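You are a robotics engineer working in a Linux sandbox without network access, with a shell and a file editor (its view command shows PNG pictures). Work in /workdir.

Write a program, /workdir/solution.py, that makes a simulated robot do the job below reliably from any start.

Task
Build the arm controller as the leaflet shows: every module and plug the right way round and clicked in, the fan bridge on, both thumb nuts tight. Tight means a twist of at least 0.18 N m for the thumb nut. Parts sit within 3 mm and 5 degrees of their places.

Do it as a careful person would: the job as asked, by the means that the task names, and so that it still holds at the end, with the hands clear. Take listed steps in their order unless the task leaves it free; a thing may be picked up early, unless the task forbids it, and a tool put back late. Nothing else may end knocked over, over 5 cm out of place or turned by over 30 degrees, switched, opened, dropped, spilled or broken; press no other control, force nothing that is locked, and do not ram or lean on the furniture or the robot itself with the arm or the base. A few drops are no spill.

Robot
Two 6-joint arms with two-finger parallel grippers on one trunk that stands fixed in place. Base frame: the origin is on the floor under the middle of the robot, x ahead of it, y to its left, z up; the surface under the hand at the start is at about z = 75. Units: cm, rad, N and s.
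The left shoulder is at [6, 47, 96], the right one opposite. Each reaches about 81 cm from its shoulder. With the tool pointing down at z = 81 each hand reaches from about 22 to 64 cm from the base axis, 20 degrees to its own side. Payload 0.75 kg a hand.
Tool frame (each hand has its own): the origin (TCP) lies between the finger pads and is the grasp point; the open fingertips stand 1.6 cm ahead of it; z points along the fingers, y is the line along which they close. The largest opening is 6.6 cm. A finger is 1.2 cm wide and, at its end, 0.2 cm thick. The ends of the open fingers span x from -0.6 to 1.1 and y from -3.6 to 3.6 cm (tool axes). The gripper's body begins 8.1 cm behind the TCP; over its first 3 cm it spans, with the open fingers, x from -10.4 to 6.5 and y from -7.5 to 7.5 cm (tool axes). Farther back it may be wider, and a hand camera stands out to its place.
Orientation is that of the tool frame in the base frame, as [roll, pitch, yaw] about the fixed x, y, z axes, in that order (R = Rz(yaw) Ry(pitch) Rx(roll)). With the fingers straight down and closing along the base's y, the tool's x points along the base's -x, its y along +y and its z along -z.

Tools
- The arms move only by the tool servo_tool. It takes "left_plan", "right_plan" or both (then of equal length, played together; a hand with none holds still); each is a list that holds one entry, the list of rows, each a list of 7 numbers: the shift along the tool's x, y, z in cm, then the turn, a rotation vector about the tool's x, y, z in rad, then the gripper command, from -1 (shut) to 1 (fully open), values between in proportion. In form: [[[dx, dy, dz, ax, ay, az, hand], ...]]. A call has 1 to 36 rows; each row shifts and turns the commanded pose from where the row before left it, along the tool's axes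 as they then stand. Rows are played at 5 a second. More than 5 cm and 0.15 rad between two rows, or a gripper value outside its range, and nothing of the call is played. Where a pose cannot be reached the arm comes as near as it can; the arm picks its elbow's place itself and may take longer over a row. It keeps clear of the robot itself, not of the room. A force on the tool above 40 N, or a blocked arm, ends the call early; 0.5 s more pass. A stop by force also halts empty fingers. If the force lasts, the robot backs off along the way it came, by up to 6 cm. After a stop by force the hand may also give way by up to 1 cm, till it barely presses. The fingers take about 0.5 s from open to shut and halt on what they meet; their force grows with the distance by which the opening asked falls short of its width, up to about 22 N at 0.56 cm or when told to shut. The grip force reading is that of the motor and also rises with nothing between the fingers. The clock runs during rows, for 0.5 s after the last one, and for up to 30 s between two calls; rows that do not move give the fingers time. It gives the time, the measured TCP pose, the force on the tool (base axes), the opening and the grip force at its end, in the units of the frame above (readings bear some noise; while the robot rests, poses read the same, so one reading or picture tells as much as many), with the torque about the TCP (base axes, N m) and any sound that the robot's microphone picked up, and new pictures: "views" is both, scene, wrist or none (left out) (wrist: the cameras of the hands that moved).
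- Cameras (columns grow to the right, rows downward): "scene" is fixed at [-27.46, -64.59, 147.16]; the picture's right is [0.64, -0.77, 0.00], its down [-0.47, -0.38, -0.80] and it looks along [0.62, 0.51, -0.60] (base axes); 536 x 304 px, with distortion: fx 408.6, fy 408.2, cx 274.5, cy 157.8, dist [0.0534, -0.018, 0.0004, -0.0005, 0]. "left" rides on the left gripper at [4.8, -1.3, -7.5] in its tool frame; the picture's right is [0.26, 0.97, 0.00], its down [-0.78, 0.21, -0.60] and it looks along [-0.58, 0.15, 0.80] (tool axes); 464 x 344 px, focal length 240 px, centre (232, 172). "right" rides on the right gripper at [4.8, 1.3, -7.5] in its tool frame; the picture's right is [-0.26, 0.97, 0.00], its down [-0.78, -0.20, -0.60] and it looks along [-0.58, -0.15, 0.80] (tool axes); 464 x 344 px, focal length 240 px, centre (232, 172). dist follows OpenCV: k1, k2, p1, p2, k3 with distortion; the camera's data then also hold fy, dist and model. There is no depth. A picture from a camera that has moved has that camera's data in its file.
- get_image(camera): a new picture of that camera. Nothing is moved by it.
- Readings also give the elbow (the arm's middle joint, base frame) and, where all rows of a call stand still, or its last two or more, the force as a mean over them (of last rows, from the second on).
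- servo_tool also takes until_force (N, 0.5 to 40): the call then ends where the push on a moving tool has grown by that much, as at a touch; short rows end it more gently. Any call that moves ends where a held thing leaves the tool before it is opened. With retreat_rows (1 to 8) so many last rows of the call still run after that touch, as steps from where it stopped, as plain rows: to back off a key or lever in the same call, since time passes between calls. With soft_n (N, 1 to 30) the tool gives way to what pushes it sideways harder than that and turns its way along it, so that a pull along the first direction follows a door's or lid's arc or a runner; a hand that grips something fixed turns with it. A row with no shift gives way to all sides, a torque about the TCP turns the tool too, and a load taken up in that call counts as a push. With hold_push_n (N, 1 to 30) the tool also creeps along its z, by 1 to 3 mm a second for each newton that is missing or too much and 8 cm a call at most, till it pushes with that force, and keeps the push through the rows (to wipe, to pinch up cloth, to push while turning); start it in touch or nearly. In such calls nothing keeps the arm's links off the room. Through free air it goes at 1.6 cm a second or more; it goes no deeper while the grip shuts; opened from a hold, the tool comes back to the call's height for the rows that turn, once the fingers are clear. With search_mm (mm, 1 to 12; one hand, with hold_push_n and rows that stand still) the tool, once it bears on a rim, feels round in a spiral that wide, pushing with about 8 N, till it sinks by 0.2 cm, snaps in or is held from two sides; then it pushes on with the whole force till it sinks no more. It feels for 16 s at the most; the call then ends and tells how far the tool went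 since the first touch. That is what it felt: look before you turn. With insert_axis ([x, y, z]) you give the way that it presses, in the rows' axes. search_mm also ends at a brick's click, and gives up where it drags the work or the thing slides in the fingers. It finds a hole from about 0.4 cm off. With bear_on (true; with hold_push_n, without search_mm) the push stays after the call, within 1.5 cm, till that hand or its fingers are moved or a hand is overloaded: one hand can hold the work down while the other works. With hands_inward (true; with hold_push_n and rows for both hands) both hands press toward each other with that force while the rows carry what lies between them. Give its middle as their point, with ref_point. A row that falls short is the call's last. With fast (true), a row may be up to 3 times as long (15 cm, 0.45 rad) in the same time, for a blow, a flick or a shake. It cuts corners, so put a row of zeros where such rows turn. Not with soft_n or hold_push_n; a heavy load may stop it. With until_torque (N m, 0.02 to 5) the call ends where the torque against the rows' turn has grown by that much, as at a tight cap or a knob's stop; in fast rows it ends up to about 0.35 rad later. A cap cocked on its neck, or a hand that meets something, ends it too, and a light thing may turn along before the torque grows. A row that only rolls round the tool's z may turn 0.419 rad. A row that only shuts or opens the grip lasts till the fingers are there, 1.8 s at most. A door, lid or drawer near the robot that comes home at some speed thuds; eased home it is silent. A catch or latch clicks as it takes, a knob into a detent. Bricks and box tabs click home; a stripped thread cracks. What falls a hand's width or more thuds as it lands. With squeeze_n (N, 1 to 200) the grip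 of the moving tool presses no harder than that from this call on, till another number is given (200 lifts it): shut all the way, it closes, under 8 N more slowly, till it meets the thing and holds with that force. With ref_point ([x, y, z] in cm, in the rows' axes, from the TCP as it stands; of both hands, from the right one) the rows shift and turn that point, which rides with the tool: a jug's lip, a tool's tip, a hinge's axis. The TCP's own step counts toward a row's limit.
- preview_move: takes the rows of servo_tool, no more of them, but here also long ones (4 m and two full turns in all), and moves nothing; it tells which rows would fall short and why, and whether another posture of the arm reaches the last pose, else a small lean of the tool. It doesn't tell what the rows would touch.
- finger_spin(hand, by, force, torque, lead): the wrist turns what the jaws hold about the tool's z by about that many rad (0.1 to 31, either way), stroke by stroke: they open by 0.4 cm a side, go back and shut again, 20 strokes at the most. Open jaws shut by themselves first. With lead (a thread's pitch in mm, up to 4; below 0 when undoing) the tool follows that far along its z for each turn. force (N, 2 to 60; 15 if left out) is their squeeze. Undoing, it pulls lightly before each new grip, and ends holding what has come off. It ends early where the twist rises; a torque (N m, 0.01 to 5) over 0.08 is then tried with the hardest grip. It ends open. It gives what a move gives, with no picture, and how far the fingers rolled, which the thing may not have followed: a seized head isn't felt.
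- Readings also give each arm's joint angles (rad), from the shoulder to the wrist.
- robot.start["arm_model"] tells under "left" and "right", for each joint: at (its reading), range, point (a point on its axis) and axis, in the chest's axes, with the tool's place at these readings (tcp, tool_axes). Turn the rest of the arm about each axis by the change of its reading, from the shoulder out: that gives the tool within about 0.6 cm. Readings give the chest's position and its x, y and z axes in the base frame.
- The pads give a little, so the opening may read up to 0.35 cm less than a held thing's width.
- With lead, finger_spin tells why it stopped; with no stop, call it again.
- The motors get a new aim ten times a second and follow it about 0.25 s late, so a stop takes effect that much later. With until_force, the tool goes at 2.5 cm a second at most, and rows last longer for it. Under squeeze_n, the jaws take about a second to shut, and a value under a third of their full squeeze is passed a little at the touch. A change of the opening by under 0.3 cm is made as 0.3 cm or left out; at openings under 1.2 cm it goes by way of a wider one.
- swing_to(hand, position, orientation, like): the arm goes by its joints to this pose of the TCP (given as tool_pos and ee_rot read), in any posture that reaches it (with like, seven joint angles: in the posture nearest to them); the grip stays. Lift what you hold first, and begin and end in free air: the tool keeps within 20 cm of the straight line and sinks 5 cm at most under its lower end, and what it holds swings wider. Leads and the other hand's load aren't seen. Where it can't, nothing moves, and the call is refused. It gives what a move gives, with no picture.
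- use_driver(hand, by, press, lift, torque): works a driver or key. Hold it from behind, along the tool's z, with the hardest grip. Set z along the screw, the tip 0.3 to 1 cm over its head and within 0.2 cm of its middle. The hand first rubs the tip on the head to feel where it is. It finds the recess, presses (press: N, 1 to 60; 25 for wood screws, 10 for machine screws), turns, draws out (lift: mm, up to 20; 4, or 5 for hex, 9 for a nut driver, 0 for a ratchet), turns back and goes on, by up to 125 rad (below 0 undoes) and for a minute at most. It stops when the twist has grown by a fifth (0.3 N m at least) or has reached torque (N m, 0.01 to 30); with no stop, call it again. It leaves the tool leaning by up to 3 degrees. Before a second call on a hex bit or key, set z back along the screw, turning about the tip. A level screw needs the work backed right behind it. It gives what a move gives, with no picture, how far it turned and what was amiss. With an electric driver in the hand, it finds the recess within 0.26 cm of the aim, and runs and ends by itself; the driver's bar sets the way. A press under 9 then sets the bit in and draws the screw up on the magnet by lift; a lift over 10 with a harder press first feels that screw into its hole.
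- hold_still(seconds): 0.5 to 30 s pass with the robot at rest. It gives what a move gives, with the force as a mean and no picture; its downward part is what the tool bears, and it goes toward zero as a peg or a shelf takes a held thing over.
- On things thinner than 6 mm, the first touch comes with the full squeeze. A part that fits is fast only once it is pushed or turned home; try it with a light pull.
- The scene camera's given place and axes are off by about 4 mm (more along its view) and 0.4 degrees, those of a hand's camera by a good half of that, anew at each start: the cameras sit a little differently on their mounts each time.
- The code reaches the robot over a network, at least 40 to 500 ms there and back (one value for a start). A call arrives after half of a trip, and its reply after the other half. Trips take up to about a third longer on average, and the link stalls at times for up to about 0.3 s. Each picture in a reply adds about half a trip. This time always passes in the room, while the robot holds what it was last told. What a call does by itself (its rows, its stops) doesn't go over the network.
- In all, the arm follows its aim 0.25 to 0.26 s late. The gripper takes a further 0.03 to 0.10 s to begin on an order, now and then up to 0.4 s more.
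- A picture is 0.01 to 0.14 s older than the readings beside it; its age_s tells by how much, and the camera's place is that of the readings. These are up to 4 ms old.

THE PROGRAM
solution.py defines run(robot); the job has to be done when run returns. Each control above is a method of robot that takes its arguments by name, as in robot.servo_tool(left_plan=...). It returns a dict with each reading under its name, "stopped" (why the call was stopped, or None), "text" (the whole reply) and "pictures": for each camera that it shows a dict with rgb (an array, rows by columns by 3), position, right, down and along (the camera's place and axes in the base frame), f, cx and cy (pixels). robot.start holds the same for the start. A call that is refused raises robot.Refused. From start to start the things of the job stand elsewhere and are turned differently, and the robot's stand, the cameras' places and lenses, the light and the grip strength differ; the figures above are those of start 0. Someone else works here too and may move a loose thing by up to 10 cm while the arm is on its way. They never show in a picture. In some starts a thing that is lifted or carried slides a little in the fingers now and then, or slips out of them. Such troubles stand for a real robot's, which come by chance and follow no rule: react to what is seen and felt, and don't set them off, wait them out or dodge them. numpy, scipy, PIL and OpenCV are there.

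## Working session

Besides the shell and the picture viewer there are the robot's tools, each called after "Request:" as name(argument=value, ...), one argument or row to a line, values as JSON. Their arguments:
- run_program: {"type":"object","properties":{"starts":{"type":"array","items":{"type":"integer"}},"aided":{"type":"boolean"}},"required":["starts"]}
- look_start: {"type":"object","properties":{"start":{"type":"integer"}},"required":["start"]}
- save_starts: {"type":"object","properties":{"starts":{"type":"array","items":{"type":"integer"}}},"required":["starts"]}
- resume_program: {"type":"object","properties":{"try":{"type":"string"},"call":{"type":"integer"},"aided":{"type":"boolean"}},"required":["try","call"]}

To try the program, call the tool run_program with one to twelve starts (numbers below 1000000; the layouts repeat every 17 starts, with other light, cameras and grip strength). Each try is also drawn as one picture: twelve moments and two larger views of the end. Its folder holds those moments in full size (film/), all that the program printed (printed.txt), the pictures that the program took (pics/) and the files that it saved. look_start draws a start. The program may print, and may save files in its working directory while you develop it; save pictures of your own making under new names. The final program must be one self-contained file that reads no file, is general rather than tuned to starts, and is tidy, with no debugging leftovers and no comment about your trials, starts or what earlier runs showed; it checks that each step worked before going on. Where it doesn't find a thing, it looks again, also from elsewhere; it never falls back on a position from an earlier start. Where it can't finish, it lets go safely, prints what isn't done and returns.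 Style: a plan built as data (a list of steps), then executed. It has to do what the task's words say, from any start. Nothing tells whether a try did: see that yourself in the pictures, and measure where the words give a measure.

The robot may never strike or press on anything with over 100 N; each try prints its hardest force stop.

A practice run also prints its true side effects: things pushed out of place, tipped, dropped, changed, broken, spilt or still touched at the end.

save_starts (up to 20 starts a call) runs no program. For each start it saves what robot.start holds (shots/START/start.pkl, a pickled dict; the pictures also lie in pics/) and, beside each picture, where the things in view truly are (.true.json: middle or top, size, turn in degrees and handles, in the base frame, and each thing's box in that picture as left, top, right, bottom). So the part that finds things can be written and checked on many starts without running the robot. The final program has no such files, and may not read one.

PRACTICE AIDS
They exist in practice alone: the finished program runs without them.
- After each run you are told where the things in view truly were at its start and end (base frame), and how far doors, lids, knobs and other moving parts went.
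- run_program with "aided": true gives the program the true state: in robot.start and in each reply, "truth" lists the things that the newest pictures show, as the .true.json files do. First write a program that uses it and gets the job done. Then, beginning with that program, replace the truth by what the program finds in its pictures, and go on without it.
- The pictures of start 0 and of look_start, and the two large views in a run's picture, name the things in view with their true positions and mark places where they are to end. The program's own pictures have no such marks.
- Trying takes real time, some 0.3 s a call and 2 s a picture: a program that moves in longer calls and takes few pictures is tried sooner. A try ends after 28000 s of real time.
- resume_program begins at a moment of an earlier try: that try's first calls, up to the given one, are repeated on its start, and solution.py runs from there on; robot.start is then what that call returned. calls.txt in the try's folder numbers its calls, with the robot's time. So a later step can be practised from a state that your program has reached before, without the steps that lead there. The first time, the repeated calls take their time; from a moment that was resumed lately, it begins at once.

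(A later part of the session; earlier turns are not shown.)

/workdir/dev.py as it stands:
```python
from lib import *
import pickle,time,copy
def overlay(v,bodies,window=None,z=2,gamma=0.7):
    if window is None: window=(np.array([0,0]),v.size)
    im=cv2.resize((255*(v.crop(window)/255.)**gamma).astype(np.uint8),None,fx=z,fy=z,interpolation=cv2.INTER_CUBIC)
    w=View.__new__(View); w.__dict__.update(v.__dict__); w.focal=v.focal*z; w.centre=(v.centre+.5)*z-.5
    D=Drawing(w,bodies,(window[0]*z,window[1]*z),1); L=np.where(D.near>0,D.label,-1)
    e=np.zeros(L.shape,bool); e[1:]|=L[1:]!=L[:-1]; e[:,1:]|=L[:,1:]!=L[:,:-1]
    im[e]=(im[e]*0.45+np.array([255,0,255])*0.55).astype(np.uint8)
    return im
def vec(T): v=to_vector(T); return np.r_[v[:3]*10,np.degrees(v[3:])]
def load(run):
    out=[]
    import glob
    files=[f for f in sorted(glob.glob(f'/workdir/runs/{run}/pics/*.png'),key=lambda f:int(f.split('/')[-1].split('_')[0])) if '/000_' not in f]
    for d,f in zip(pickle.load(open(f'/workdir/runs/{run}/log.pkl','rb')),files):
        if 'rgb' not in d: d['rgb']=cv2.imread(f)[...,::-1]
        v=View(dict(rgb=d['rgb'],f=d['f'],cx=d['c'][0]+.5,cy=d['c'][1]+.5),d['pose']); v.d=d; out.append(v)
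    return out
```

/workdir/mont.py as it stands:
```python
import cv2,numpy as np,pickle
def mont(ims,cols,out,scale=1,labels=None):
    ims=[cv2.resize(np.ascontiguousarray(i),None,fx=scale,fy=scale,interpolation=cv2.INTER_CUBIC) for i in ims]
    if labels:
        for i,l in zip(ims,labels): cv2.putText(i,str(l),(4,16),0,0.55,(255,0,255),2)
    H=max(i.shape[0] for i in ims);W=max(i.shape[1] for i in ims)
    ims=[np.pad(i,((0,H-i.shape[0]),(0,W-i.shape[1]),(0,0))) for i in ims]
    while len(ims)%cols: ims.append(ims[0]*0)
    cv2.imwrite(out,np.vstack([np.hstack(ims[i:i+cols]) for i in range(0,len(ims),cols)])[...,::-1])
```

```bash
cd /workdir && cat hooks.py x4_drop.py lg.sh cs.py ov.py cr.py; cat src/e_kin.py | head -60; ls runs | tail -30
```

```text
# ================================================================ development hooks
import pickle as _pk, time as _tm, sys as _sys
np.set_printoptions(precision=2, suppress=True, linewidth=200)
_LOG = open('log.txt', 'w', buffering=1); _V = []; _S = dict(bench=None, calls=0, t=0)
def _p(*a): print(*a, file=_LOG)
def _vec(T): v = to_vector(T); return np.r_[v[:3] * 10, np.degrees(v[3:])].round(1)
def _wrap(owner, name, after=None, before=None):
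    f = owner[name] if isinstance(owner, dict) else getattr(owner, name)
    def g(*a, **k):
        s = None
        try: s = before(*a, **k) if before else None
        except SystemError: raise
        except Exception as e: _p('HOOK', name, repr(e))
        r = f(*a, **k)
        try: after and after(r, s, *a, **k)
        except SystemError: raise
        except Exception as e: _p('HOOK', name, repr(e))
        return r
    owner.__setitem__(name, g) if isinstance(owner, dict) else setattr(owner, name, g)
def _looked(v, s, b, arm):
    _V.append(dict(f=v.focal, c=v.centre, pose=v.pose, tool=arm.pose, w=arm.width, arm=arm.name, board=b.calibration.pose,
                   things=[(t.name, t.pose if t.known else None) for t in [b.tray, b.board] + b.parts]))
    _S['view'] = v
def _refresh(*a, **k):
    b = _S['bench']
    if _V: _V[-1]['things'] = [(t.name, t.pose if t.known else None) for t in [b.tray, b.board] + b.parts]
def _noted(r, s, arm, reply):
    _S['t'] = reply.get('time_s', 0); _S['calls'] += 1
    if _S['t'] > _S.get('cap', 4500): raise SystemError('dev time cap')
    x = [l for l in reply['text'].split('\n') if not l.startswith(('left_', 'right_', 'chest', 'time')) and l.strip() and 'joints allow' not in l and 'stops so far' not in l and 'head pan' not in l]
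    if x and reply is not arm.robot.start: _p('      !', _S['calls'], x, 'F', arm.force, 'T', arm.twist)
_G = globals()
_wrap(Bench, '__init__', lambda r, s, b, robot: _S.update(bench=b))
_wrap(Bench, 'look', _looked)
_wrap(Bench, 'fit_board', lambda r, s, b, v: _p('  look %d %s board %.2f' % (len(_V), v.arm.name, r.agreement), _vec(inverse(v.arm.pose) @ r.motion @ v.arm.pose), 'sd', (np.sqrt(np.diag(r.doubt)) * [10, 10, 10, 57, 57, 57]).round(1)[:3]))
_wrap(_G, 'judge', lambda r, s, *a, **k: _S.update(score=r.score, share=r.share))
_wrap(Bench, 'follow', lambda r, s, b, v, part, *a: (a or not part.known) and (_p('    follow', part.name, '%.2f %.2f' % (_S.get('score', 0), _S.get('share', 0)), _vec(inverse(s) @ part.pose) if part.known else 'LOST'), _refresh()), lambda b, v, part, *a: part.pose)
_wrap(Bench, 'take_stock', lambda r, s, b, v, *a: ([_p('    found', p.name, _vec(inverse(b.board.pose) @ p.pose)) for p in s if p.known], r and _p('    hunches', [(k.name, round(x.score, 2), apply(x.pose, k.shape.middle).round(1).tolist()) for x, k in r]), _refresh()), lambda b, v, *a: [p for p in b.parts if not p.known])
_wrap(_G, 'check_way_round', lambda r, s, b, v, part: abs(heading(inverse(s) @ part.pose)) > .3 and _p('    TURNED', part.name, _vec(inverse(s) @ part.pose)), lambda b, v, part: part.pose)
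_wrap(_G, 'take_hold', lambda r, s, b, part, h: _p('  holds w %.2f' % h.arm.width, _vec(h.grip @ part.local)) if r else _p('  LIES OTHERWISE'),
      lambda b, part, h: _p('pick', part.name, h.arm.name, 'across', h.grip[:3, 1].round(1), 'tilt %.2f' % -np.arcsin((part.pose @ h.grip)[2, 0] * -1), 'MAKESHIFT' * h.makeshift, 'at', part.pose[:3, 3], 'call', _S['calls']) or _S.update(grip=h.grip))
_wrap(Planner, 'best_route', lambda r, s, pl, seats: _p('  route', pl.part.name, '%.1f' % r.strain, r.hold and r.hold.arm.name, '' if r.spot is None else 'spot %s up %s' % (r.spot[:2, 3], r.spot[2, :3]), '%.1fs' % (_tm.process_time() - s)), lambda *a: _tm.process_time())
_wrap(_G, 'look_in_hand', lambda r, s, b, arm, **k: (_p('    in hand', _vec(_S['grip'] @ arm.load.local), '|', *_S.pop('fits')), _refresh()))
_wrap(_G, 'inspect', lambda r, s, b, arm, part, seat, d: (_p('    inspect', part.name, '%.2f %.2f' % (_S['score'], _S['share']), _vec(inverse(seat) @ part.local)), _refresh()))
_wrap(Arm, 'note', _noted)
_wrap(_G, 'settle', lambda r, s, sc, kind, place: _p('    settle', kind.name, len(sc), '%.2f' % r.score, r.pose is not None and (apply(r.pose, kind.shape.middle), r.pose[2, :3])))
_wrap(Bench, 'identify', lambda r, s, b, v, place: r[0].score > 0.2 and _p('      identify', r[1].name, '%.2f' % r[0].score, place))
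_wrap(Bench, 'examine', _refresh)
_wrap(_G, 'locate', lambda r, s, v, o, m, origin, d, *a: any(d is x for x in GRASP_DOUBTS) and _S.setdefault('fits', []).append('%.2f %s' % (r.agreement, _vec(inverse(origin) @ r.motion @ origin)[[0, 2, 4]])))
_wrap(Arm, 'wring', lambda r, s, *a: _p('    wring', r))
_wrap(Bench, 'travel', lambda r, s, b, arm, *a: arm.load and _p('    carried %d rows, top %.1f' % (_S['rows'], _S['top']), 'off', ((arm.pose - a[0])[:3, 3] * 10).round(0)))
_wrap(Arm, 'move', None, lambda arm, *g, **k: _S.update(rows=len(g), top=max(p[2, 3] for p in g) - FLOOR))
_wrap(Arm, 'ease', lambda r, s, arm, goal, pts, *a, **k: _p('    ease %d steps, left %.2f' % (_S['calls'] - s, r), ((apply(arm.pose, pts) - apply(goal, pts)).mean(0)[:2] * 10).round(1), 'F', arm.force), lambda *a, **k: _S['calls'])
_wrap(Arm, 'withdraw', lambda r, s, arm, start, h: _p('    withdraw %d steps' % (_S['calls'] - s), 'worst %.1f' % _S['worst']), lambda arm, start, h: _S.update(worst=0, line=apply(start, FINGERTIP)) or _S['calls'])
_wrap(Arm, 'nudge', lambda r, s, arm, *a, **k: 'line' in _S and _S.update(worst=max(_S['worst'], 10 * norm((apply(arm.pose, FINGERTIP) - _S['line'])[:2]))))
_wrap(Arm, 'press', lambda r, s, arm, l: _p('    press %d steps' % (_S['calls'] - s[0]), 'click' if arm.clicked else 'NO CLICK', 'F', arm.force, 'moved', ((arm.pose - s[1])[:3, 3] * 10).round(1)), lambda arm, l: (_S['calls'], arm.pose))
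_wrap(Arm, 'roll', lambda r, s, arm, angle, *a, **k: _p('    roll %.2f -> %.2f T %.3f' % (s[0], arm.angles[5], arm.twist), 'F', arm.force, 'w', arm.width, 'moved', ((arm.pose - s[1])[:3, 3] * 10).round(1)), lambda arm, *a, **k: (arm.angles[5], arm.pose))
_wrap(_G, 'carry_out', None, lambda b, action, args: _p('==', action.__name__, args, 't %.0f' % _S['t']))
_print, _run = print, run
def print(*a, **k):
    _print(*a, **k)
    if not k: _print('##', *a, file=_LOG)
def run(robot):
    try: _G.get('experiment', lambda robot: False)(robot) or _run(robot)
    except SystemError as e: print(e)
    except Exception as e:
        import traceback; _p(traceback.format_exc()); print('CRASH', repr(e)[:200])
    finally: _pk.dump(_V, open('log.pkl', 'wb')); _print('cpu %.0f' % _tm.process_time(), 'looks', len(_V))

# ---- development only: let a carried part fall now and then, to test the recovery
_move = Arm.move
def _dropping_move(arm, *goals, **k):
    rng = _S.setdefault('rng', np.random.default_rng(int(abs(arm.robot.start['left_tool_pos'][0] * 1000 + arm.robot.start['right_tool_pos'][1] * 77))))
    part = arm.load
    if part and len(goals) > 5 and _S.get('drops', 0) < 4 and part.name not in _S.setdefault('dropped', []) and rng.random() < _S.get('chance', 0.4):
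        n = int(rng.integers(1, len(goals) - 1)); _S['drops'] = _S.get('drops', 0) + 1; _S['dropped'].append(part.name)
        _move(arm, *goals[:n], **k)
        _p('## TEST DROP', part.name, '%d/%d' % (n, len(goals)), 'at', apply(inverse(_S['bench'].board.pose), part.middle))
        arm.load = None; arm.jaws(arm.width + 1.5); arm.load = part; arm.jaws(0.0)
        goals = goals[n:]
    return _move(arm, *goals, **k)
Arm.move = _dropping_move
#!/bin/bash
# lg.sh run  : compact log
sed -E 's/"(left|right) joints allow[^"]*",? ?//; s/,? ?.head pan, tilt: [^]]*\].//' runs/$1/log.txt | grep -v '! [0-9]* \[\] ' | sed -E 's/ +/ /g; s/\[ /[/g; s/np.float32//g; s/array//g' | cut -c1-${2:-200}
from cr import *
import functools
CASES=pickle.load(open('set31.pkl','rb')); KIND={k.name:k for k in KIT}
@functools.lru_cache(2)
def meta(run):
    import glob
    return pickle.load(open(f'runs/{run}/log.pkl','rb')),[f for f in sorted(glob.glob(f'runs/{run}/pics/*.png'),key=lambda f:int(f.split('/')[-1].split('_')[0])) if '/000_' not in f]
@functools.lru_cache(8)
def gains(run,arm):
    import os
    f=f'runs/{run}/pics/000_{arm}.png'
    return white_balance(cv2.imread(f)[...,::-1]) if os.path.exists(f) else 1/0
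def getview(run,l):
    D,F=meta(run); d=D[l]; v=View(dict(rgb=cv2.imread(F[l])[...,::-1],f=d['f'],cx=d['c'][0]+.5,cy=d['c'][1]+.5),d['pose'],gains(run,d['arm'])); v.d=d; return v
NAMES=['tray','board']+[k.name for k in KIT for _ in range(k.count)]
def case(i):
    c=CASES[i]; V=[getview(c['run'],l) for l in c['looks']]; k=KIND[c['kind']]
    T0=meta(c['run'])[0][c['looks'][0]-(len(V)==1)]['things']
    js=[j for j,(n,p) in enumerate(T0) if n==k.name]
    j=min(js,key=lambda j:3.0 if T0[j][1] is None else norm(T0[j][1][:3,3]-c['p']))
    prior=c['p'] if T0[j][1] is None else apply(T0[j][1],k.shape.middle)
    scenes=[(v,[Body(SH[n],p) for m,(n,p) in enumerate(v.d['things']) if p is not None and m!=j]+[Body(FINGERS[s],v.d['tool']@shift(y=s*v.d['w']/2)) for s in (-1,1)]) for v in V]
    things=[]
    for m,(n,p) in enumerate(V[-1].d['things']):
        if p is not None and m!=j: t=Thing(Kind(n,1,1,SH[n],[])); t.put(p); things.append(t)
    return scenes,k,prior,things
def show(items,cols=12,size=150):
    ims=[];lab=[]
    for i,pose in items:
        scenes,k,mid,_=case(i); p=CASES[i]['p'] if pose is None else apply(pose,k.shape.middle)
        for n in range(3):
            v,o=scenes[n%len(scenes)]; w=crop_at(v,p,2.8); z=max(1,round(size/(w[1][0]-w[0][0])))
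            ims.append(cv2.resize(overlay(v,[] if pose is None else [Body(k.shape,pose)],w,z),(size,size))); lab.append(i if n==0 else '')
    mont(ims,cols,'v/a.png',1,lab)
if __name__=='__main__': show([(int(a),None) for a in sys.argv[1:]])
# ov.py run look name[,name] ... : overlays of looks round a thing
from dev import *
from mont import mont
import sys,glob
run=glob.glob(f'/workdir/runs/{sys.argv[1]}*')[0].split('/')[-1]
V=load(run); SH={k.name:k.shape for k in KIT}; SH['board']=board_shape(); SH['tray']=tray_shape()
def bodies(v): return [Body(SH[n],p) for n,p in v.d['things'] if p is not None]+[Body(FINGERS[s],v.d['tool']@shift(y=s*v.d['w']/2)) for s in (-1,1)]
if __name__=='__main__':
    ims=[];lab=[]; mode=sys.argv[2]; z=int(sys.argv[3])
    for a in sys.argv[4:]:
        v=V[int(a)]
        w=None if mode=='full' else (np.array([150,100]),np.array([330,270])) if mode=='hand' else tuple(np.array(list(map(int,mode.split(',')))).reshape(2,2))
        ims+= [overlay(v,[],w,z),overlay(v,bodies(v),w,z)]; lab+=[a,a]
    mont(ims,2 if mode=='full' else 4,'v/a.png',1,lab)
# cr.py  out  RUN:look,look:x,y,z ... : crops round a place, plain and with the belief drawn
from dev import *
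from mont import mont
import sys
SH={k.name:k.shape for k in KIT}; SH['board']=board_shape(); SH['tray']=tray_shape()
def bodies(v): return [Body(SH[n],p) for n,p in v.d['things'] if p is not None]+[Body(FINGERS[s],v.d['tool']@shift(y=s*v.d['w']/2)) for s in (-1,1)]
def crop_at(v,p,r=3.2):
    c=v.project(np.array(p,float)); R=int(r*v.focal/norm(v.pose[:3,3]-p)); lo=np.clip(c.astype(int)-R,0,v.size-2*R); return lo,lo+2*R
if __name__=='__main__':
    ims=[];lab=[]
    for a in sys.argv[1:]:
        run,ls,p=a.split(':'); V=load(run); p=np.array(eval(p))
        for l in ls.split(','):
            v=V[int(l)]; w=crop_at(v,p); z=max(1,round(300/(w[1][0]-w[0][0])))
            ims+=[cv2.resize(overlay(v,B,w,z),(300,300)) for B in ([],bodies(v))]; lab+=[run[9:]+'/'+l]*2
    mont(ims,6,'v/a.png',1,lab)


# ---------------------------------------------------------------- arm geometry

SHOULDER = {'left': np.array([6.0, 47.0, 96.0]), 'right': np.array([6.0, -47.0, 96.0])}
UPPER_ARM, FOREARM, HAND, ELBOW_SET = np.hypot(30.0, 6.0), 30.0, 19.97, np.arctan2(6.0, 30.0)
LOWEST_ANGLES = np.array([-2.9, -1.7, 0.5, -1.5, 0.3, -2.9])
HIGHEST_ANGLES = np.array([2.9, 1.19, 2.8, 1.5, 2.1, 2.9])
PARKING_ANGLES = {'left': (-0.35, 0.1, 1.3, 0, 1.6, 0), 'right': (0.35, 0.1, 1.3, 0, 1.6, 0)}
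JOINT_STIFFNESS = np.array([43.0, 265.0, 227.0, 10.0, 37.0, 10.0])         # N m per rad
POINTING_DOWN = turn(y=np.pi)


def about_y(angle):
    c, s = np.cos(angle), np.sin(angle)
    return np.array([[c, 0, s], [0, 1, 0], [-s, 0, c]])


def about_z(angle):
    c, s = np.cos(angle), np.sin(angle)
    return np.array([[c, -s, 0], [s, c, 0], [0, 0, 1]])


def tool_pose(hand, q):
    upper, fore = q[1] + ELBOW_SET, q[1] + q[2]
    wrist = [UPPER_ARM * np.sin(upper) + FOREARM * np.sin(fore), 0, UPPER_ARM * np.cos(upper) + FOREARM * np.cos(fore)]
    axes = about_z(q[0]) @ about_y(fore) @ about_z(q[3]) @ about_y(q[4]) @ about_z(q[5])
    return frame(SHOULDER[hand] + about_z(q[0]) @ wrist + HAND * axes[:, 2], axes)


def joint_angles(hand, pose):
    """The six angles for a tool pose; beyond its reach, the arm is stretched toward it."""
    x, y, z = pose[:3, 3] - HAND * pose[:3, 2] - SHOULDER[hand]
    cosine = (x * x + y * y + z * z - UPPER_ARM ** 2 - FOREARM ** 2) / (2 * UPPER_ARM * FOREARM)
    bend, waist = np.arccos(np.clip(cosine, -1, 1)), np.arctan2(y, x)
    upper = np.arctan2(np.hypot(x, y), z) - np.arctan2(FOREARM * np.sin(bend), UPPER_ARM + FOREARM * np.cos(bend))
    m = (about_z(waist) @ about_y(upper + bend)).T @ pose[:3, :3]
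    return np.array([waist, upper - ELBOW_SET, bend + ELBOW_SET, np.arctan2(m[1, 2], m[0, 2]),
                     np.arccos(np.clip(m[2, 2], -1, 1)), np.arctan2(m[2, 1], -m[2, 0])])


def path(hand, start, goal, stride, straight=True):
    """Poses from start to goal, close enough for rows of servo_tool; the tool turns as the joints lead it."""
    q0, q1 = joint_angles(hand, start), joint_angles(hand, goal)
    count = 1
    while True:
        poses = [tool_pose(hand, q) for q in np.linspace(q0, q1, count + 1)]
        if straight:
            poses = [frame(point, pose[:3, :3]) for point, pose in zip(np.linspace(start[:3, 3], goal[:3, 3], count + 1), poses)]
        rows = rows_along(poses)
        excess = max(np.linalg.norm(rows[:, :3], axis=1).max() / stride, np.linalg.norm(rows[:, 3:], axis=1).max() / 0.14)
        if excess <= 1:
            return poses
        count = int(count * excess) + 1


def rows_along(poses):
    return np.array([to_vector(inverse(a) @ b) for a, b in zip(poses, poses[1:])])
029_start1
029_start12
029_start13
029_start3
029_start5
029_start6
029_start7
029_start8
029_start9
030_start0
031_start11
031_start14
031_start15
031_start16
031_start17
031_start20
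031_start22
031_start24
031_start26
031_start4
032_start18
032_start19
032_start21
032_start25
032_start27
032_start28
032_start29
032_start30
032_start31
032_start39
```

```bash
cd /workdir && ./lg.sh 032_start19 170 | tail -70
```

```text
 hunches [('fan bridge', (0.45), [47.7, 4.5, 76.2])]
 look 125 left board 0.87 [-0.1 0.1 0. 0.2 -0.1 -0.1] sd [0.5 0.4 0.4]
 look 126 left board 0.76 [0.1 0.1 -0.1 0.1 -0. -0. ] sd [0.5 0.3 0.5]
 identify fan bridge 0.24 [48.1 -3.11 75.4 ]
 look 127 left board 0.83 [-0.1 -0.4 0.2 -0.1 -0. -0.1] sd [0.4 0.3 0.3]
 identify fan bridge 0.47 [48.59 5.33 75.4 ]
 identify fan bridge 0.23 [47.88 -3.39 75.4 ]
 hunches [('fan bridge', (0.47), [47.7, 4.6, 76.3])]
 look 128 left board 0.69 [-0.1 0. -0. -0. -0. -0. ] sd [0.5 0.5 0.6]
 look 129 right board 0.77 [-0.1 0. 0.1 0. -0. -0.1] sd [0.5 0.4 0.5]
 identify regulator 0.56 [39.79 0.83 78.15]
 hunches [('regulator', (0.56), [40.2, 1.8, 79.1])]
 look 130 right board 0.79 [-0. -0.3 -0.3 -0.2 0. -0. ] sd [0.4 0.4 0.3]
 identify processor 0.45 [23.3 3.62 75. ]
 identify fan bridge 0.46 [48.66 4.08 75.4 ]
 identify white driver 0.24 [21.98 1.77 75. ]
 identify white driver 0.27 [22.66 0.36 75. ]
 identify regulator 0.45 [25.17 4.78 75. ]
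 identify fan bridge 0.21 [47.87 -2.14 75.4 ]
 identify white driver 0.43 [62.37 -0.42 75. ]
 hunches [('fan bridge', (0.46), [47.7, 4.3, 76.1]), ('regulator', (0.45), [24.8, 4.5, 76.0]), ('processor', (0.45), [24.7, 3.1, 75.9]), ('white driver', (0.43), [63.3, -
 look 131 left board 0.83 [-0.4 0. 0. -0. -0.1 -0. ] sd [0.5 0.5 0.6]
 identify fan bridge 0.52 [48.18 3.6 75.4 ]
 identify fan bridge 0.33 [47.95 -0.51 75.4 ]
 identify fan bridge 0.35 [45.58 6.25 75.4 ]
 identify fan bridge 0.34 [47.95 7.38 75.4 ]
 identify white driver 0.42 [24.62 10.88 75. ]
 identify processor 0.56 [24.3 9.61 75. ]
 hunches [('processor', (0.56), [24.7, 9.7, 75.9]), ('fan bridge', (0.52), [47.7, 4.2, 76.1]), ('white driver', (0.42), [25.2, 10.6, 76.1]), ('fan bridge', (0.35), [47.4,
 look 132 left board 0.78 [0.5 0.4 -0.1 -0.2 0. -0.1] sd [0.1 0.1 0.1]
 look 133 left board 0.74 [-0.3 -0. -0.4 -0. 0.3 0.1] sd [0.2 0.2 0.3]
 look 134 left board 0.72 [0.1 -0.2 -0.2 -0.1 0. 0. ] sd [0.1 0.2 0.2]
 settle fan bridge 3 0.30 (([47.69, 4.66, 76.25]), ([0., 0., -1.]))
 look 135 left board 0.76 [0.7 0. 0.4 -0. -0.2 0. ] sd [0.4 0.3 0.4]
 look 136 left board 0.81 [-0. 0.2 -0.2 -0. -0. 0. ] sd [0.4 0.5 0.4]
 identify fan bridge 0.45 [48.3 3.85 75.4 ]
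 identify terminal plug 0.37 [25.67 3.01 75. ]
 identify white driver 0.53 [63.36 -0.36 75. ]
 identify processor 0.53 [25.41 -0.55 75. ]
 hunches [('white driver', (0.53), [63.9, -0.5, 76.1]), ('processor', (0.53), [24.8, -0.6, 75.9]), ('fan bridge', (0.45), [47.7, 4.5, 76.2]), ('terminal plug', (0.37), [2
 look 137 left board 0.85 [-0.3 0. -0. 0. -0. -0. ] sd [0.5 0.6 0.6]
 identify processor 0.76 [24.64 16.8 75. ]
 identify regulator 0.62 [48.11 3.83 75.4 ]
 identify fan bridge 0.28 [47.89 7.98 75.4 ]
 identify processor 0.40 [25.35 11.12 75. ]
 hunches [('processor', (0.76), [24.8, 16.1, 75.9]), ('regulator', (0.62), [48.2, 3.7, 76.4]), ('processor', (0.4), [24.8, 11.2, 75.9])]
 look 138 left board 0.78 [0.2 0.3 0. -0.1 0. 0.1] sd [0.5 0.5 0.5]
 identify fan bridge 0.46 [48.15 5.77 75.4 ]
 identify white driver 0.42 [62.78 -0.34 75. ]
 hunches [('fan bridge', (0.46), [47.7, 4.8, 76.2]), ('white driver', (0.42), [63.5, -0.4, 76.1])]
 look 139 left board 0.81 [-0.2 -0.2 -0. 0.1 0. 0. ] sd [0.4 0.4 0.3]
 identify terminal plug 0.38 [25.15 0.24 75. ]
 identify fan bridge 0.38 [48.68 4.97 75.4 ]
 identify fan bridge 0.22 [47.85 -3.35 75.4 ]
 identify regulator 0.22 [45.21 1.55 75.4 ]
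 hunches [('fan bridge', (0.38), [47.7, 4.6, 76.2]), ('terminal plug', (0.38), [25.3, 0.9, 76.1])]
 look 140 left board 0.72 [0. -0.1 -0.1 0. 0. 0. ] sd [0.5 0.6 0.6]
 look 141 right board 0.77 [-0.2 0.1 0. -0. 0. -0.1] sd [0.6 0.6 0.7]
 identify regulator 0.58 [48.04 5.34 75.4 ]
 identify regulator 0.31 [45. -1.71 75.4 ]
 identify relay 0.36 [48.86 -30.05 75. ]
 identify white driver 0.28 [50.35 -31.97 75. ]
 identify white driver 0.20 [45.86 -31.03 75. ]
 identify processor 0.38 [30.18 -10.52 75. ]
 hunches [('regulator', (0.58), [48.2, 5.5, 76.4]), ('processor', (0.38), [28.7, -10.4, 75.9]), ('relay', (0.36), [48.4, -29.4, 76.2])]
## setback: no fan bridge is to be found within reach
## setback: no fan bridge is to be found within reach
## setback: no fan bridge is to be found within reach
== draw_back () t 2030
## not done: the fan bridge, the first thumb nut, the second thumb nut
```

```bash
cd /workdir && ./lg.sh 032_start19 170 | grep -n "TEST DROP\|##\|settle\|==" | head -60; ./lg.sh 032_start19 170 | grep -A32 "TEST DROP fan" | head -50
```

```text
1:== look_over_kit () t 0
34:== plug_in ('processor', 'processor') t 28
55:== plug_in ('regulator', 'regulator') t 103
85:== plug_in ('relay', 'relay') t 206
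109:## TEST DROP relay 4/11 at [7.22 -12.54 4.24]
110:## setback: the relay slipped out of the fingers
117: settle relay 3 0.99 (([45.1 , -7.65, 76.57]), ([-0., 0., 1.]))
138:== plug_in ('red driver', 'BASE') t 375
159:== plug_in ('yellow driver', 'LIFT') t 441
180:== plug_in ('white driver', 'GRIP') t 509
201:== plug_in ('terminal plug', 'inner terminal') t 570
212:## TEST DROP terminal plug 2/9 at [-3.16 -11.16 4.7 ]
213:## setback: the terminal plug slipped out of the fingers
220: settle terminal plug 3 0.86 (([34.59, -6.27, 76.5 ]), ([0.02, 0.01, 1. ]))
254:== plug_in ('terminal plug', 'outer terminal') t 756
275:== lay_on_studs ('fan bridge',) t 814
285:## TEST DROP fan bridge 4/10 at [5.74 -0.06 6.87]
286:## setback: the fan bridge slipped out of the fingers
295: settle fan bridge 3 0.34 (([47.86, 4.69, 76.28]), ([0.02, 0. , -1. ]))
338: settle fan bridge 3 0.34 (([47.86, 4.75, 76.25]), ([0.02, 0. , -1. ]))
377:## setback: no fan bridge is to be found within reach
389: settle fan bridge 3 0.35 (([47.78, 4.62, 76.16]), ([-0.02, 0. , -1. ]))
432: settle fan bridge 3 0.31 (([47.77, 4.69, 76.25]), ([-0., 0., -1.]))
467:## setback: no fan bridge is to be found within reach
479: settle fan bridge 3 0.31 (([47.7 , 4.57, 76.15]), ([-0.02, 0. , -1. ]))
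521: settle fan bridge 3 0.30 (([47.69, 4.66, 76.25]), ([0., 0., -1.]))
554:## setback: no fan bridge is to be found within reach
555:## setback: no fan bridge is to be found within reach
556:## setback: no fan bridge is to be found within reach
557:== draw_back () t 2030
558:## not done: the fan bridge, the first thumb nut, the second thumb nut
## TEST DROP fan bridge 4/10 at [5.74 -0.06 6.87]
## setback: the fan bridge slipped out of the fingers
 look 73 left board 0.81 [-1.5 -0.6 -0.2 -0.2 -0.2 -0.5] sd [0.3 0.3 0.2]
 identify fan bridge 0.45 [49.14 5.13 75.4 ]
 identify regulator 0.29 [45.4 10.71 75.4 ]
 identify processor 0.53 [63.22 12.27 75. ]
 hunches [('processor', (0.53), [64.0, 12.2, 75.9]), ('fan bridge', (0.45), [48.1, 4.9, 76.2])]
 look 74 left board 0.81 [0.9 0.5 0.1 -0.2 -0.2 0.1] sd [0.2 0.2 0.2]
 look 75 left board 0.69 [-0.2 0.2 -1.2 0. 0.4 0.2] sd [0.2 0.2 0.3]
 look 76 left board 0.77 [0.1 0. -0.5 -0.2 -0.2 0.1] sd [0.2 0.2 0.3]
 settle fan bridge 3 0.34 (([47.86, 4.69, 76.28]), ([0.02, 0. , -1. ]))
 look 77 left board 0.82 [-0.5 -0. 0.5 -0.1 -0.1 0.1] sd [0.2 0.2 0.2]
 identify processor 0.56 [23.3 2.63 75. ]
 identify regulator 0.39 [48.81 5.55 75.4 ]
 identify regulator 0.40 [49.18 4.64 75.4 ]
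 identify regulator 0.40 [47.01 4.06 75.4 ]
 identify processor 0.48 [33.24 -1.67 79.48]
 identify white driver 0.36 [30.92 1.27 75.4 ]
 hunches [('processor', (0.56), [25.0, 1.4, 75.9]), ('processor', (0.48), [31.9, -1.6, 80.4]), ('regulator', (0.4), [48.1, 4.8, 76.3]), ('regulator', (0.4), [48.1, 4.8, 7
 look 78 left board 0.80 [-0.2 0.1 -0.3 0. -0.2 0. ] sd [0.5 0.5 0.3]
 identify fan bridge 0.48 [48.98 4.89 75.4 ]
 identify fan bridge 0.23 [48.26 -3.16 75.4 ]
 hunches [('fan bridge', (0.48), [47.9, 4.8, 76.2])]
 look 79 left board 0.87 [-0.6 0.4 -0.2 0.1 -0.2 -0. ] sd [0.6 0.4 0.5]
 look 80 left board 0.76 [0.6 0. -0.2 0.1 0.1 -0. ] sd [0.5 0.3 0.5]
 identify regulator 0.27 [45.28 -1.87 75.4 ]
 identify fan bridge 0.25 [48.33 -2.99 75.4 ]
 identify terminal plug 0.26 [31.28 6.09 75.4 ]
 look 81 left board 0.83 [0.2 -0.3 0.2 -0.1 -0.1 -0.1] sd [0.4 0.3 0.3]
 identify regulator 0.38 [48.8 5.46 75.4 ]
 identify fan bridge 0.51 [47.02 4.29 75.4 ]
 identify fan bridge 0.26 [48.11 -3.24 75.4 ]
 identify fan bridge 0.22 [48.04 12.72 75.4 ]
```

```bash
cd /workdir && export OMP_NUM_THREADS=1 && python3 ov.py 032_start19 full 1 131 132 133 134
```

```text
(no output)
```

View /workdir/v/a.png

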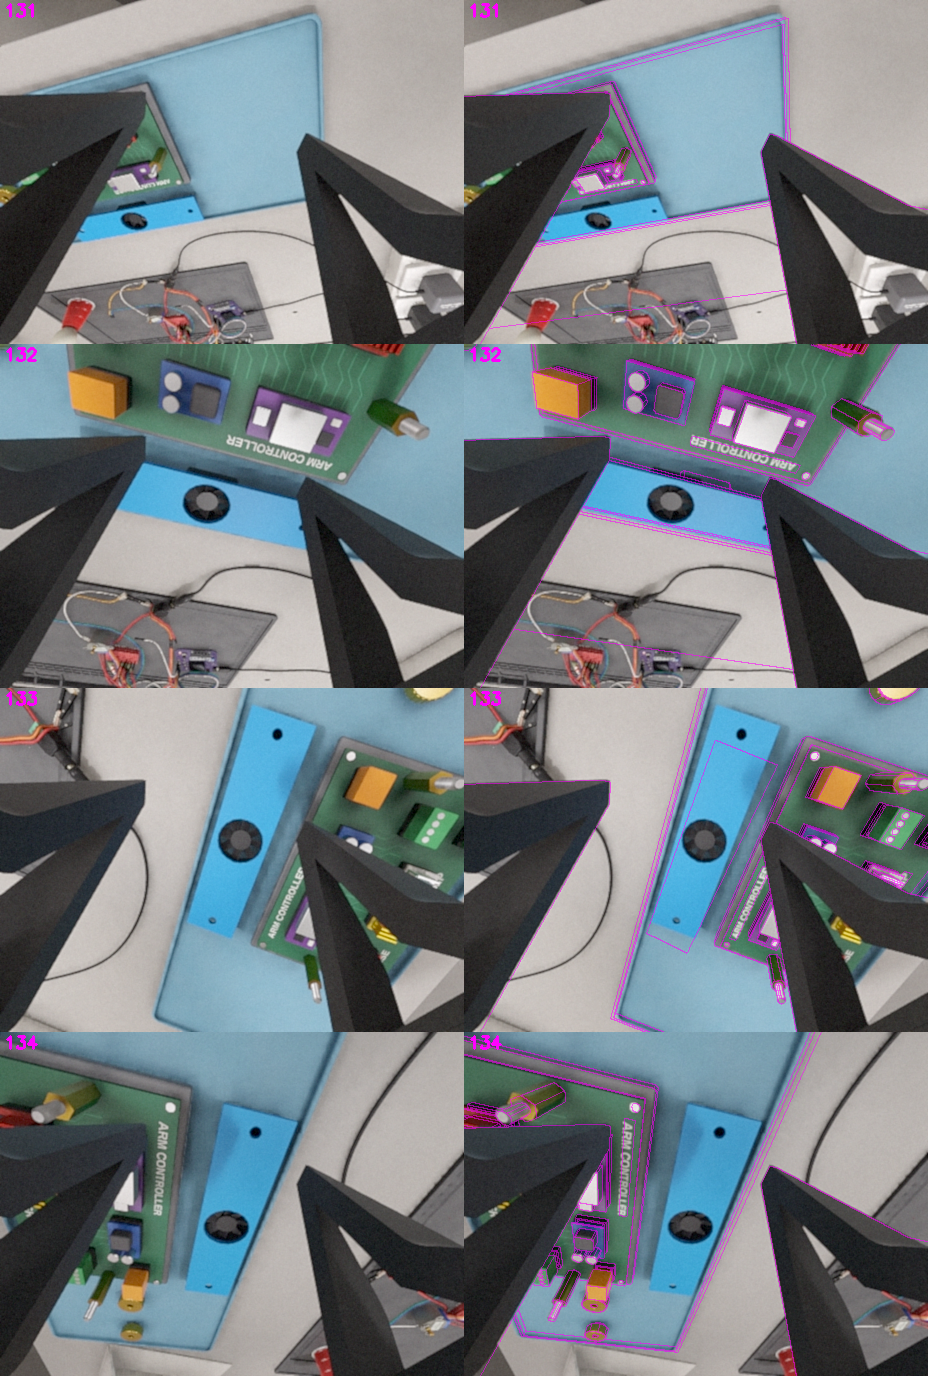

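```bash
cd /workdir && ./lg.sh 032_start30 170 | grep -n "TEST DROP\|##\|settle\|==" | head -60; ./lg.sh 032_start25 170 | grep -n "TEST DROP\|##\|settle\|==" | head -60
```

```text
1:== look_over_kit () t 0
34:== plug_in ('processor', 'processor') t 30
55:== plug_in ('regulator', 'regulator') t 104
82:== plug_in ('relay', 'relay') t 195
125:== plug_in ('red driver', 'BASE') t 343
146:== plug_in ('yellow driver', 'LIFT') t 412
156:## TEST DROP yellow driver 11/15 at [-1.54 4.73 7.51]
157:## setback: the yellow driver slipped out of the fingers
170: settle yellow driver 3 0.83 (([32.16, 14.1 , 78.35]), ([-0.11, -0.01, 0.99]))
191:== plug_in ('white driver', 'GRIP') t 559
201:## TEST DROP white driver 6/13 at [-3.2 4.63 7.25]
203:## setback: the white driver slipped out of the fingers
219: settle white driver 3 0.07 (([23.77, 5.13, 77.32]), ([0.01, 1. , 0.06]))
237: settle white driver 3 0.11 (([58.48, 15.67, 81.69]), ([-0.36, 0.93, 0.01]))
244: settle white driver 2 0.32 (([56.85, 50.01, 79.75]), ([0.02, 0.49, 0.87]))
252: settle white driver 3 0.20 (([59.36, 8.03, 76.15]), ([0.03, 0.9 , 0.45]))
265: settle white driver 2 0.53 (([58.5 , -20.14, 75.87]), ([0.88, 0.05, -0.48]))
267:## setback: no white driver is to be found within reach
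276: settle white driver 2 0.53 (([58.35, -19.75, 76.38]), ([-0.91, 0.01, 0.4 ]))
278:## setback: no white driver is to be found within reach
287: settle white driver 3 0.26 (([58.76, 8.98, 76.14]), ([-0.9 , -0.03, 0.43]))
301:## setback: the right arm was stopped: stopped in row 6 (right hand): the force on the tool passed its limit at 40 N (the readings are from after the stop); the commanded
303:## setback: the right arm was stopped: stopped in row 4 (right hand): the force on the tool passed its limit at 40 N (the readings are from after the stop); the commanded
305:## setback: the right arm was stopped: stopped in row 6 (right hand): the force on the tool passed its limit at 46 N (the readings are from after the stop); the commanded
306:== draw_back () t 1014
307:## not done: the GRIP driver, the inner terminal plug, the outer terminal plug, the fan bridge, the first thumb nut, the second thumb nut
1:== look_over_kit () t 0
34:== plug_in ('processor', 'processor') t 30
44:## TEST DROP processor 1/13 at [8.02 16.84 2.88]
45:## setback: the processor slipped out of the fingers
52: settle processor 3 0.86 (([45.33, 26.96, 76.31]), ([-0. , 0.02, 1. ]))
73:== plug_in ('regulator', 'regulator') t 172
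83:## TEST DROP regulator 6/12 at [5.56 -7.09 4.48]
84:## setback: the regulator slipped out of the fingers
91: settle regulator 3 0.78 (([44.68, 2.03, 76.48]), ([-0.98, 0.01, -0.18]))
109: settle regulator 3 0.81 (([46.6 , 22.24, 76.44]), ([-0.98, -0. , -0.19]))
127: settle regulator 3 0.67 (([43.81, 28.16, 76.35]), ([0. , 0.01, 1. ]))
148:== plug_in ('relay', 'relay') t 499
161:## TEST DROP relay 6/12 at [3.3 -15.63 3.95]
162:## setback: the relay slipped out of the fingers
169: settle relay 3 0.89 (([40.96, -7.05, 76.4 ]), ([-0. , 1. , 0.03]))
187: settle relay 3 0.96 (([46.56, -4.58, 76.5 ]), ([0.02, 1. , -0.01]))
205: settle relay 3 0.98 (([46.89, -7.27, 76.57]), ([0., -0., 1.]))
226:== plug_in ('red driver', 'BASE') t 824
237:## TEST DROP red driver 5/9 at [-0.86 7.99 8.55]
238:## setback: the red driver slipped out of the fingers
246: settle red driver 3 0.77 (([33.18, 17.22, 78.4 ]), ([-0.88, 0.01, 0.47]))
281:== plug_in ('yellow driver', 'LIFT') t 1049
302:== plug_in ('white driver', 'GRIP') t 1121
323:== plug_in ('terminal plug', 'inner terminal') t 1193
345:== plug_in ('terminal plug', 'outer terminal') t 1265
366:== lay_on_studs ('fan bridge',) t 1338
385:== screw_on ('thumb nut', 'first stud') t 1422
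455:== screw_on ('thumb nut', 'second stud') t 1769
497:## setback: the thumb nut slipped out of the fingers
520:== draw_back () t 2096
521:## the controller is built
```

```bash
cd /workdir && ./lg.sh 032_start30 200 | sed -n '198,306p' | grep -v "identify" | cut -c1-210; ls runs/032_start30; cat runs/032_start30/*.txt | tail -0; ls runs/032_start30/film
```

```text
 ease 9 steps, left 0.06 [1. -1.4] F [-1.2 0.5 1.7]
 holds w 1.32 [-0.9 -0. -0.6 0. -0.6 0. ]
 withdraw 4 steps worst 3.7
## TEST DROP white driver 6/13 at [-3.2 4.63 7.25]
 ! 393 ['heard: thud'] F [-1. 2.31 0.54] T 0.04
## setback: the white driver slipped out of the fingers
 look 50 left board 0.82 [0.2 0.1 -0.4 -0.1 -0.2 -0. ] sd [0.4 0.4 0.3]
 hunches [('processor', (0.46), [58.1, 14.7, 75.9]), ('processor', (0.45), [58.1, 19.0, 75.9])]
 look 51 left board 0.82 [0.3 -0.3 0. 0.1 -0.1 0. ] sd [0.4 0.4 0.3]
 hunches [('white driver', (0.61), [21.8, 4.2, 75.9]), ('white driver', (0.52), [21.8, 8.3, 75.9]), ('white driver', (0.48), [48.4, 14.7, 76.0]), ('white driver', (0.48), [47.9, 18.3, 75.9]), ('white 
 look 52 left board 0.85 [0.9 -0.1 0.3 0. 0.1 0. ] sd [0.4 0.6 0.5]
 look 53 left board 0.75 [-0.7 0. 0. 0. 0.1 0. ] sd [0.3 0.3 0.5]
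 look 54 left board 0.76 [0.3 0.2 0.1 -0. 0.1 0. ] sd [0.3 0.2 0.4]
 settle white driver 3 0.07 (([23.77, 5.13, 77.32]), ([0.01, 1. , 0.06]))
 look 55 left board 0.81 [-0.2 -0.5 0.1 0.1 -0.1 -0.1] sd [0.5 0.5 0.3]
 look 56 left board 0.81 [-0.1 0. 0.1 0.1 0. 0.1] sd [0.5 0.4 0.5]
 look 57 left board 0.86 [-0.1 -0.3 -0.6 0.3 -0.1 -0. ] sd [0.5 0.3 0.4]
 hunches [('yellow driver', (0.52), [29.6, 11.9, 79.2])]
 look 58 left board 0.80 [-0.1 0.3 -0. 0. -0. -0.1] sd [0.4 0.4 0.3]
 look 59 left board 0.83 [-0.2 0.2 0.2 0.1 0. 0. ] sd [0.4 0.5 0.6]
 look 60 left board 0.85 [0.1 0.2 -0.5 0.2 -0.1 0. ] sd [0.4 0.3 0.4]
 look 61 left board 0.79 [0.1 -0.1 0.2 -0.1 -0. -0. ] sd [0.4 0.4 0.3]
 look 62 left board 0.80 [0.3 0.4 -0.2 -0.1 0. -0. ] sd [0.4 0.4 0.5]
 hunches [('white driver', (0.51), [58.2, 18.4, 76.1])]
 look 63 left board 0.00 [0. 0. 0. 0. 0. 0.] sd [0.8 1. 0.7]
 look 64 left board 0.00 [0. 0. 0. 0. 0. 0.] sd [1.1 0.9 0.8]
 look 65 left board 0.00 [0. 0. 0. 0. 0. 0.] sd [1.1 0.9 0.7]
 settle white driver 3 0.11 (([58.48, 15.67, 81.69]), ([-0.36, 0.93, 0.01]))
 look 66 left board 0.85 [-0.6 -0.8 0.1 0. -0.2 0. ] sd [0.5 0.4 0.5]
 hunches [('white driver', (0.53), [53.6, 47.1, 76.0]), ('yellow driver', (0.51), [29.9, 12.2, 79.2])]
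 look 67 left board 0.00 [0. 0. 0. 0. 0. 0.] sd [1.1 0.9 0.7]
 look 68 left board 0.00 [0. 0. 0. 0. 0. 0.] sd [0.9 0.9 0.7]
 settle white driver 2 0.32 (([56.85, 50.01, 79.75]), ([0.02, 0.49, 0.87]))
 look 69 left board 0.78 [-0.2 -0.1 0.1 -0.1 -0. -0. ] sd [0.5 0.5 0.4]
 look 70 left board 0.77 [0.2 -0.1 -0.1 -0. 0. -0. ] sd [0.5 0.5 0.5]
 found white driver [247.8 -56.7 18.3 -178.8 2.8 4.2]
 look 71 left board 0.00 [0. 0. 0. 0. 0. 0.] sd [0.9 1. 0.8]
 look 72 left board 0.00 [0. 0. 0. 0. 0. 0.] sd [1.1 1.1 1. ]
 look 73 left board 0.00 [0. 0. 0. 0. 0. 0.] sd [1. 0.9 0.8]
 settle white driver 3 0.20 (([59.36, 8.03, 76.15]), ([0.03, 0.9 , 0.45]))
 look 74 left board 0.83 [-0.6 -0.2 -0.1 0.1 -0.1 -0. ] sd [0.6 0.6 0.6]
 look 75 left board 0.83 [-0. -0. 0.1 0.1 -0. 0.1] sd [0.5 0.5 0.4]
 hunches [('white driver', (0.58), [21.7, 5.6, 75.9]), ('white driver', (0.56), [21.9, 5.7, 76.1]), ('processor', (0.46), [58.8, 0.3, 75.9])]
 look 76 left board 0.86 [-0.4 0.1 0. 0.1 -0. -0. ] sd [0.5 0.5 0.6]
 found white driver [260. -309.3 -3.7 -1.4 1.1 88.1]
 look 77 right board 0.73 [-0. 0.4 0.1 -0.1 -0. 0. ] sd [1.4 1.5 1.8]
 look 78 right board 0.00 [0. 0. 0. 0. 0. 0.] sd [1.4 1.5 1.6]
 settle white driver 2 0.53 (([58.5 , -20.14, 75.87]), ([0.88, 0.05, -0.48]))
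 route white driver inf None 0.1s
## setback: no white driver is to be found within reach
 look 79 right board 0.00 [0. 0. 0. 0. 0. 0.] sd [14.3 8.8 2.4]
 hunches [('white driver', (0.52), [54.8, -23.5, 76.1]), ('white driver', (0.5), [56.1, 9.4, 76.1])]
 look 80 right board 0.71 [0.5 0.3 0.2 0. 0. -0.1] sd [3. 2.7 2.3]
 look 81 right board 0.00 [0. 0. 0. 0. 0. 0.] sd [2.1 2.9 1.7]
 settle white driver 2 0.53 (([58.35, -19.75, 76.38]), ([-0.91, 0.01, 0.4 ]))
 route white driver inf None 1.1s
## setback: no white driver is to be found within reach
 look 82 right board 0.00 [0. 0. 0. 0. 0. 0.] sd [14.7 9.1 2.2]
 hunches [('white driver', (0.45), [56.0, 9.4, 76.1]), ('white driver', (0.45), [54.8, -24.1, 76.1])]
 look 83 left board 0.00 [0. 0. 0. 0. 0. 0.] sd [6.5 10.5 1.2]
 look 84 left board 0.00 [0. 0. 0. 0. 0. 0.] sd [12.2 6.6 3.5]
 look 85 left board 0.00 [0. 0. 0. 0. 0. 0.] sd [12.1 7.3 1.5]
 settle white driver 3 0.26 (([58.76, 8.98, 76.14]), ([-0.9 , -0.03, 0.43]))
 look 86 right board 0.92 [-2. -3.4 0.4 -0.1 -0. -0.8] sd [5.7 6.1 2. ]
 hunches [('white driver', (0.61), [50.8, -10.7, 75.9]), ('white driver', (0.61), [43.6, -19.4, 76.1]), ('white driver', (0.61), [42.2, -21.6, 75.9]), ('white driver', (0.59), [45.8, -8.9, 76.9]), ('w
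 ! 458 ['stopped in row 6 (right hand): the force on the tool passed its limit at 40 N (the readings are from after the stop); the commanded pose is now the measured one'] F [3.7 2.5 -0.5] T -0.01
## setback: the right arm was stopped: stopped in row 6 (right hand): the force on the tool passed its limit at 40 N (the readings are from after the stop); the commanded pose is now the measured one
 ! 460 ['stopped in row 4 (right hand): the force on the tool passed its limit at 40 N (the readings are from after the stop); the commanded pose is now the measured one'] F [-2.5 -2.1 3.8] T -0.1
## setback: the right arm was stopped: stopped in row 4 (right hand): the force on the tool passed its limit at 40 N (the readings are from after the stop); the commanded pose is now the measured one
 ! 462 ['stopped in row 6 (right hand): the force on the tool passed its limit at 46 N (the readings are from after the stop); the commanded pose is now the measured one'] F [-2.1 -0.7 -0.8] T 0.0
## setback: the right arm was stopped: stopped in row 6 (right hand): the force on the tool passed its limit at 46 N (the readings are from after the stop); the commanded pose is now the measured one
== draw_back () t 1014
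calls.txt
film
film.png
log.pkl
log.txt
pics
printed.txt
solution.py
00_0s.png
01_59s.png
02_92s.png
03_118s.png
04_164s.png
05_232s.png
06_320s.png
07_442s.png
08_633s.png
09_755s.png
10_891s.png
11_1021s.png
```

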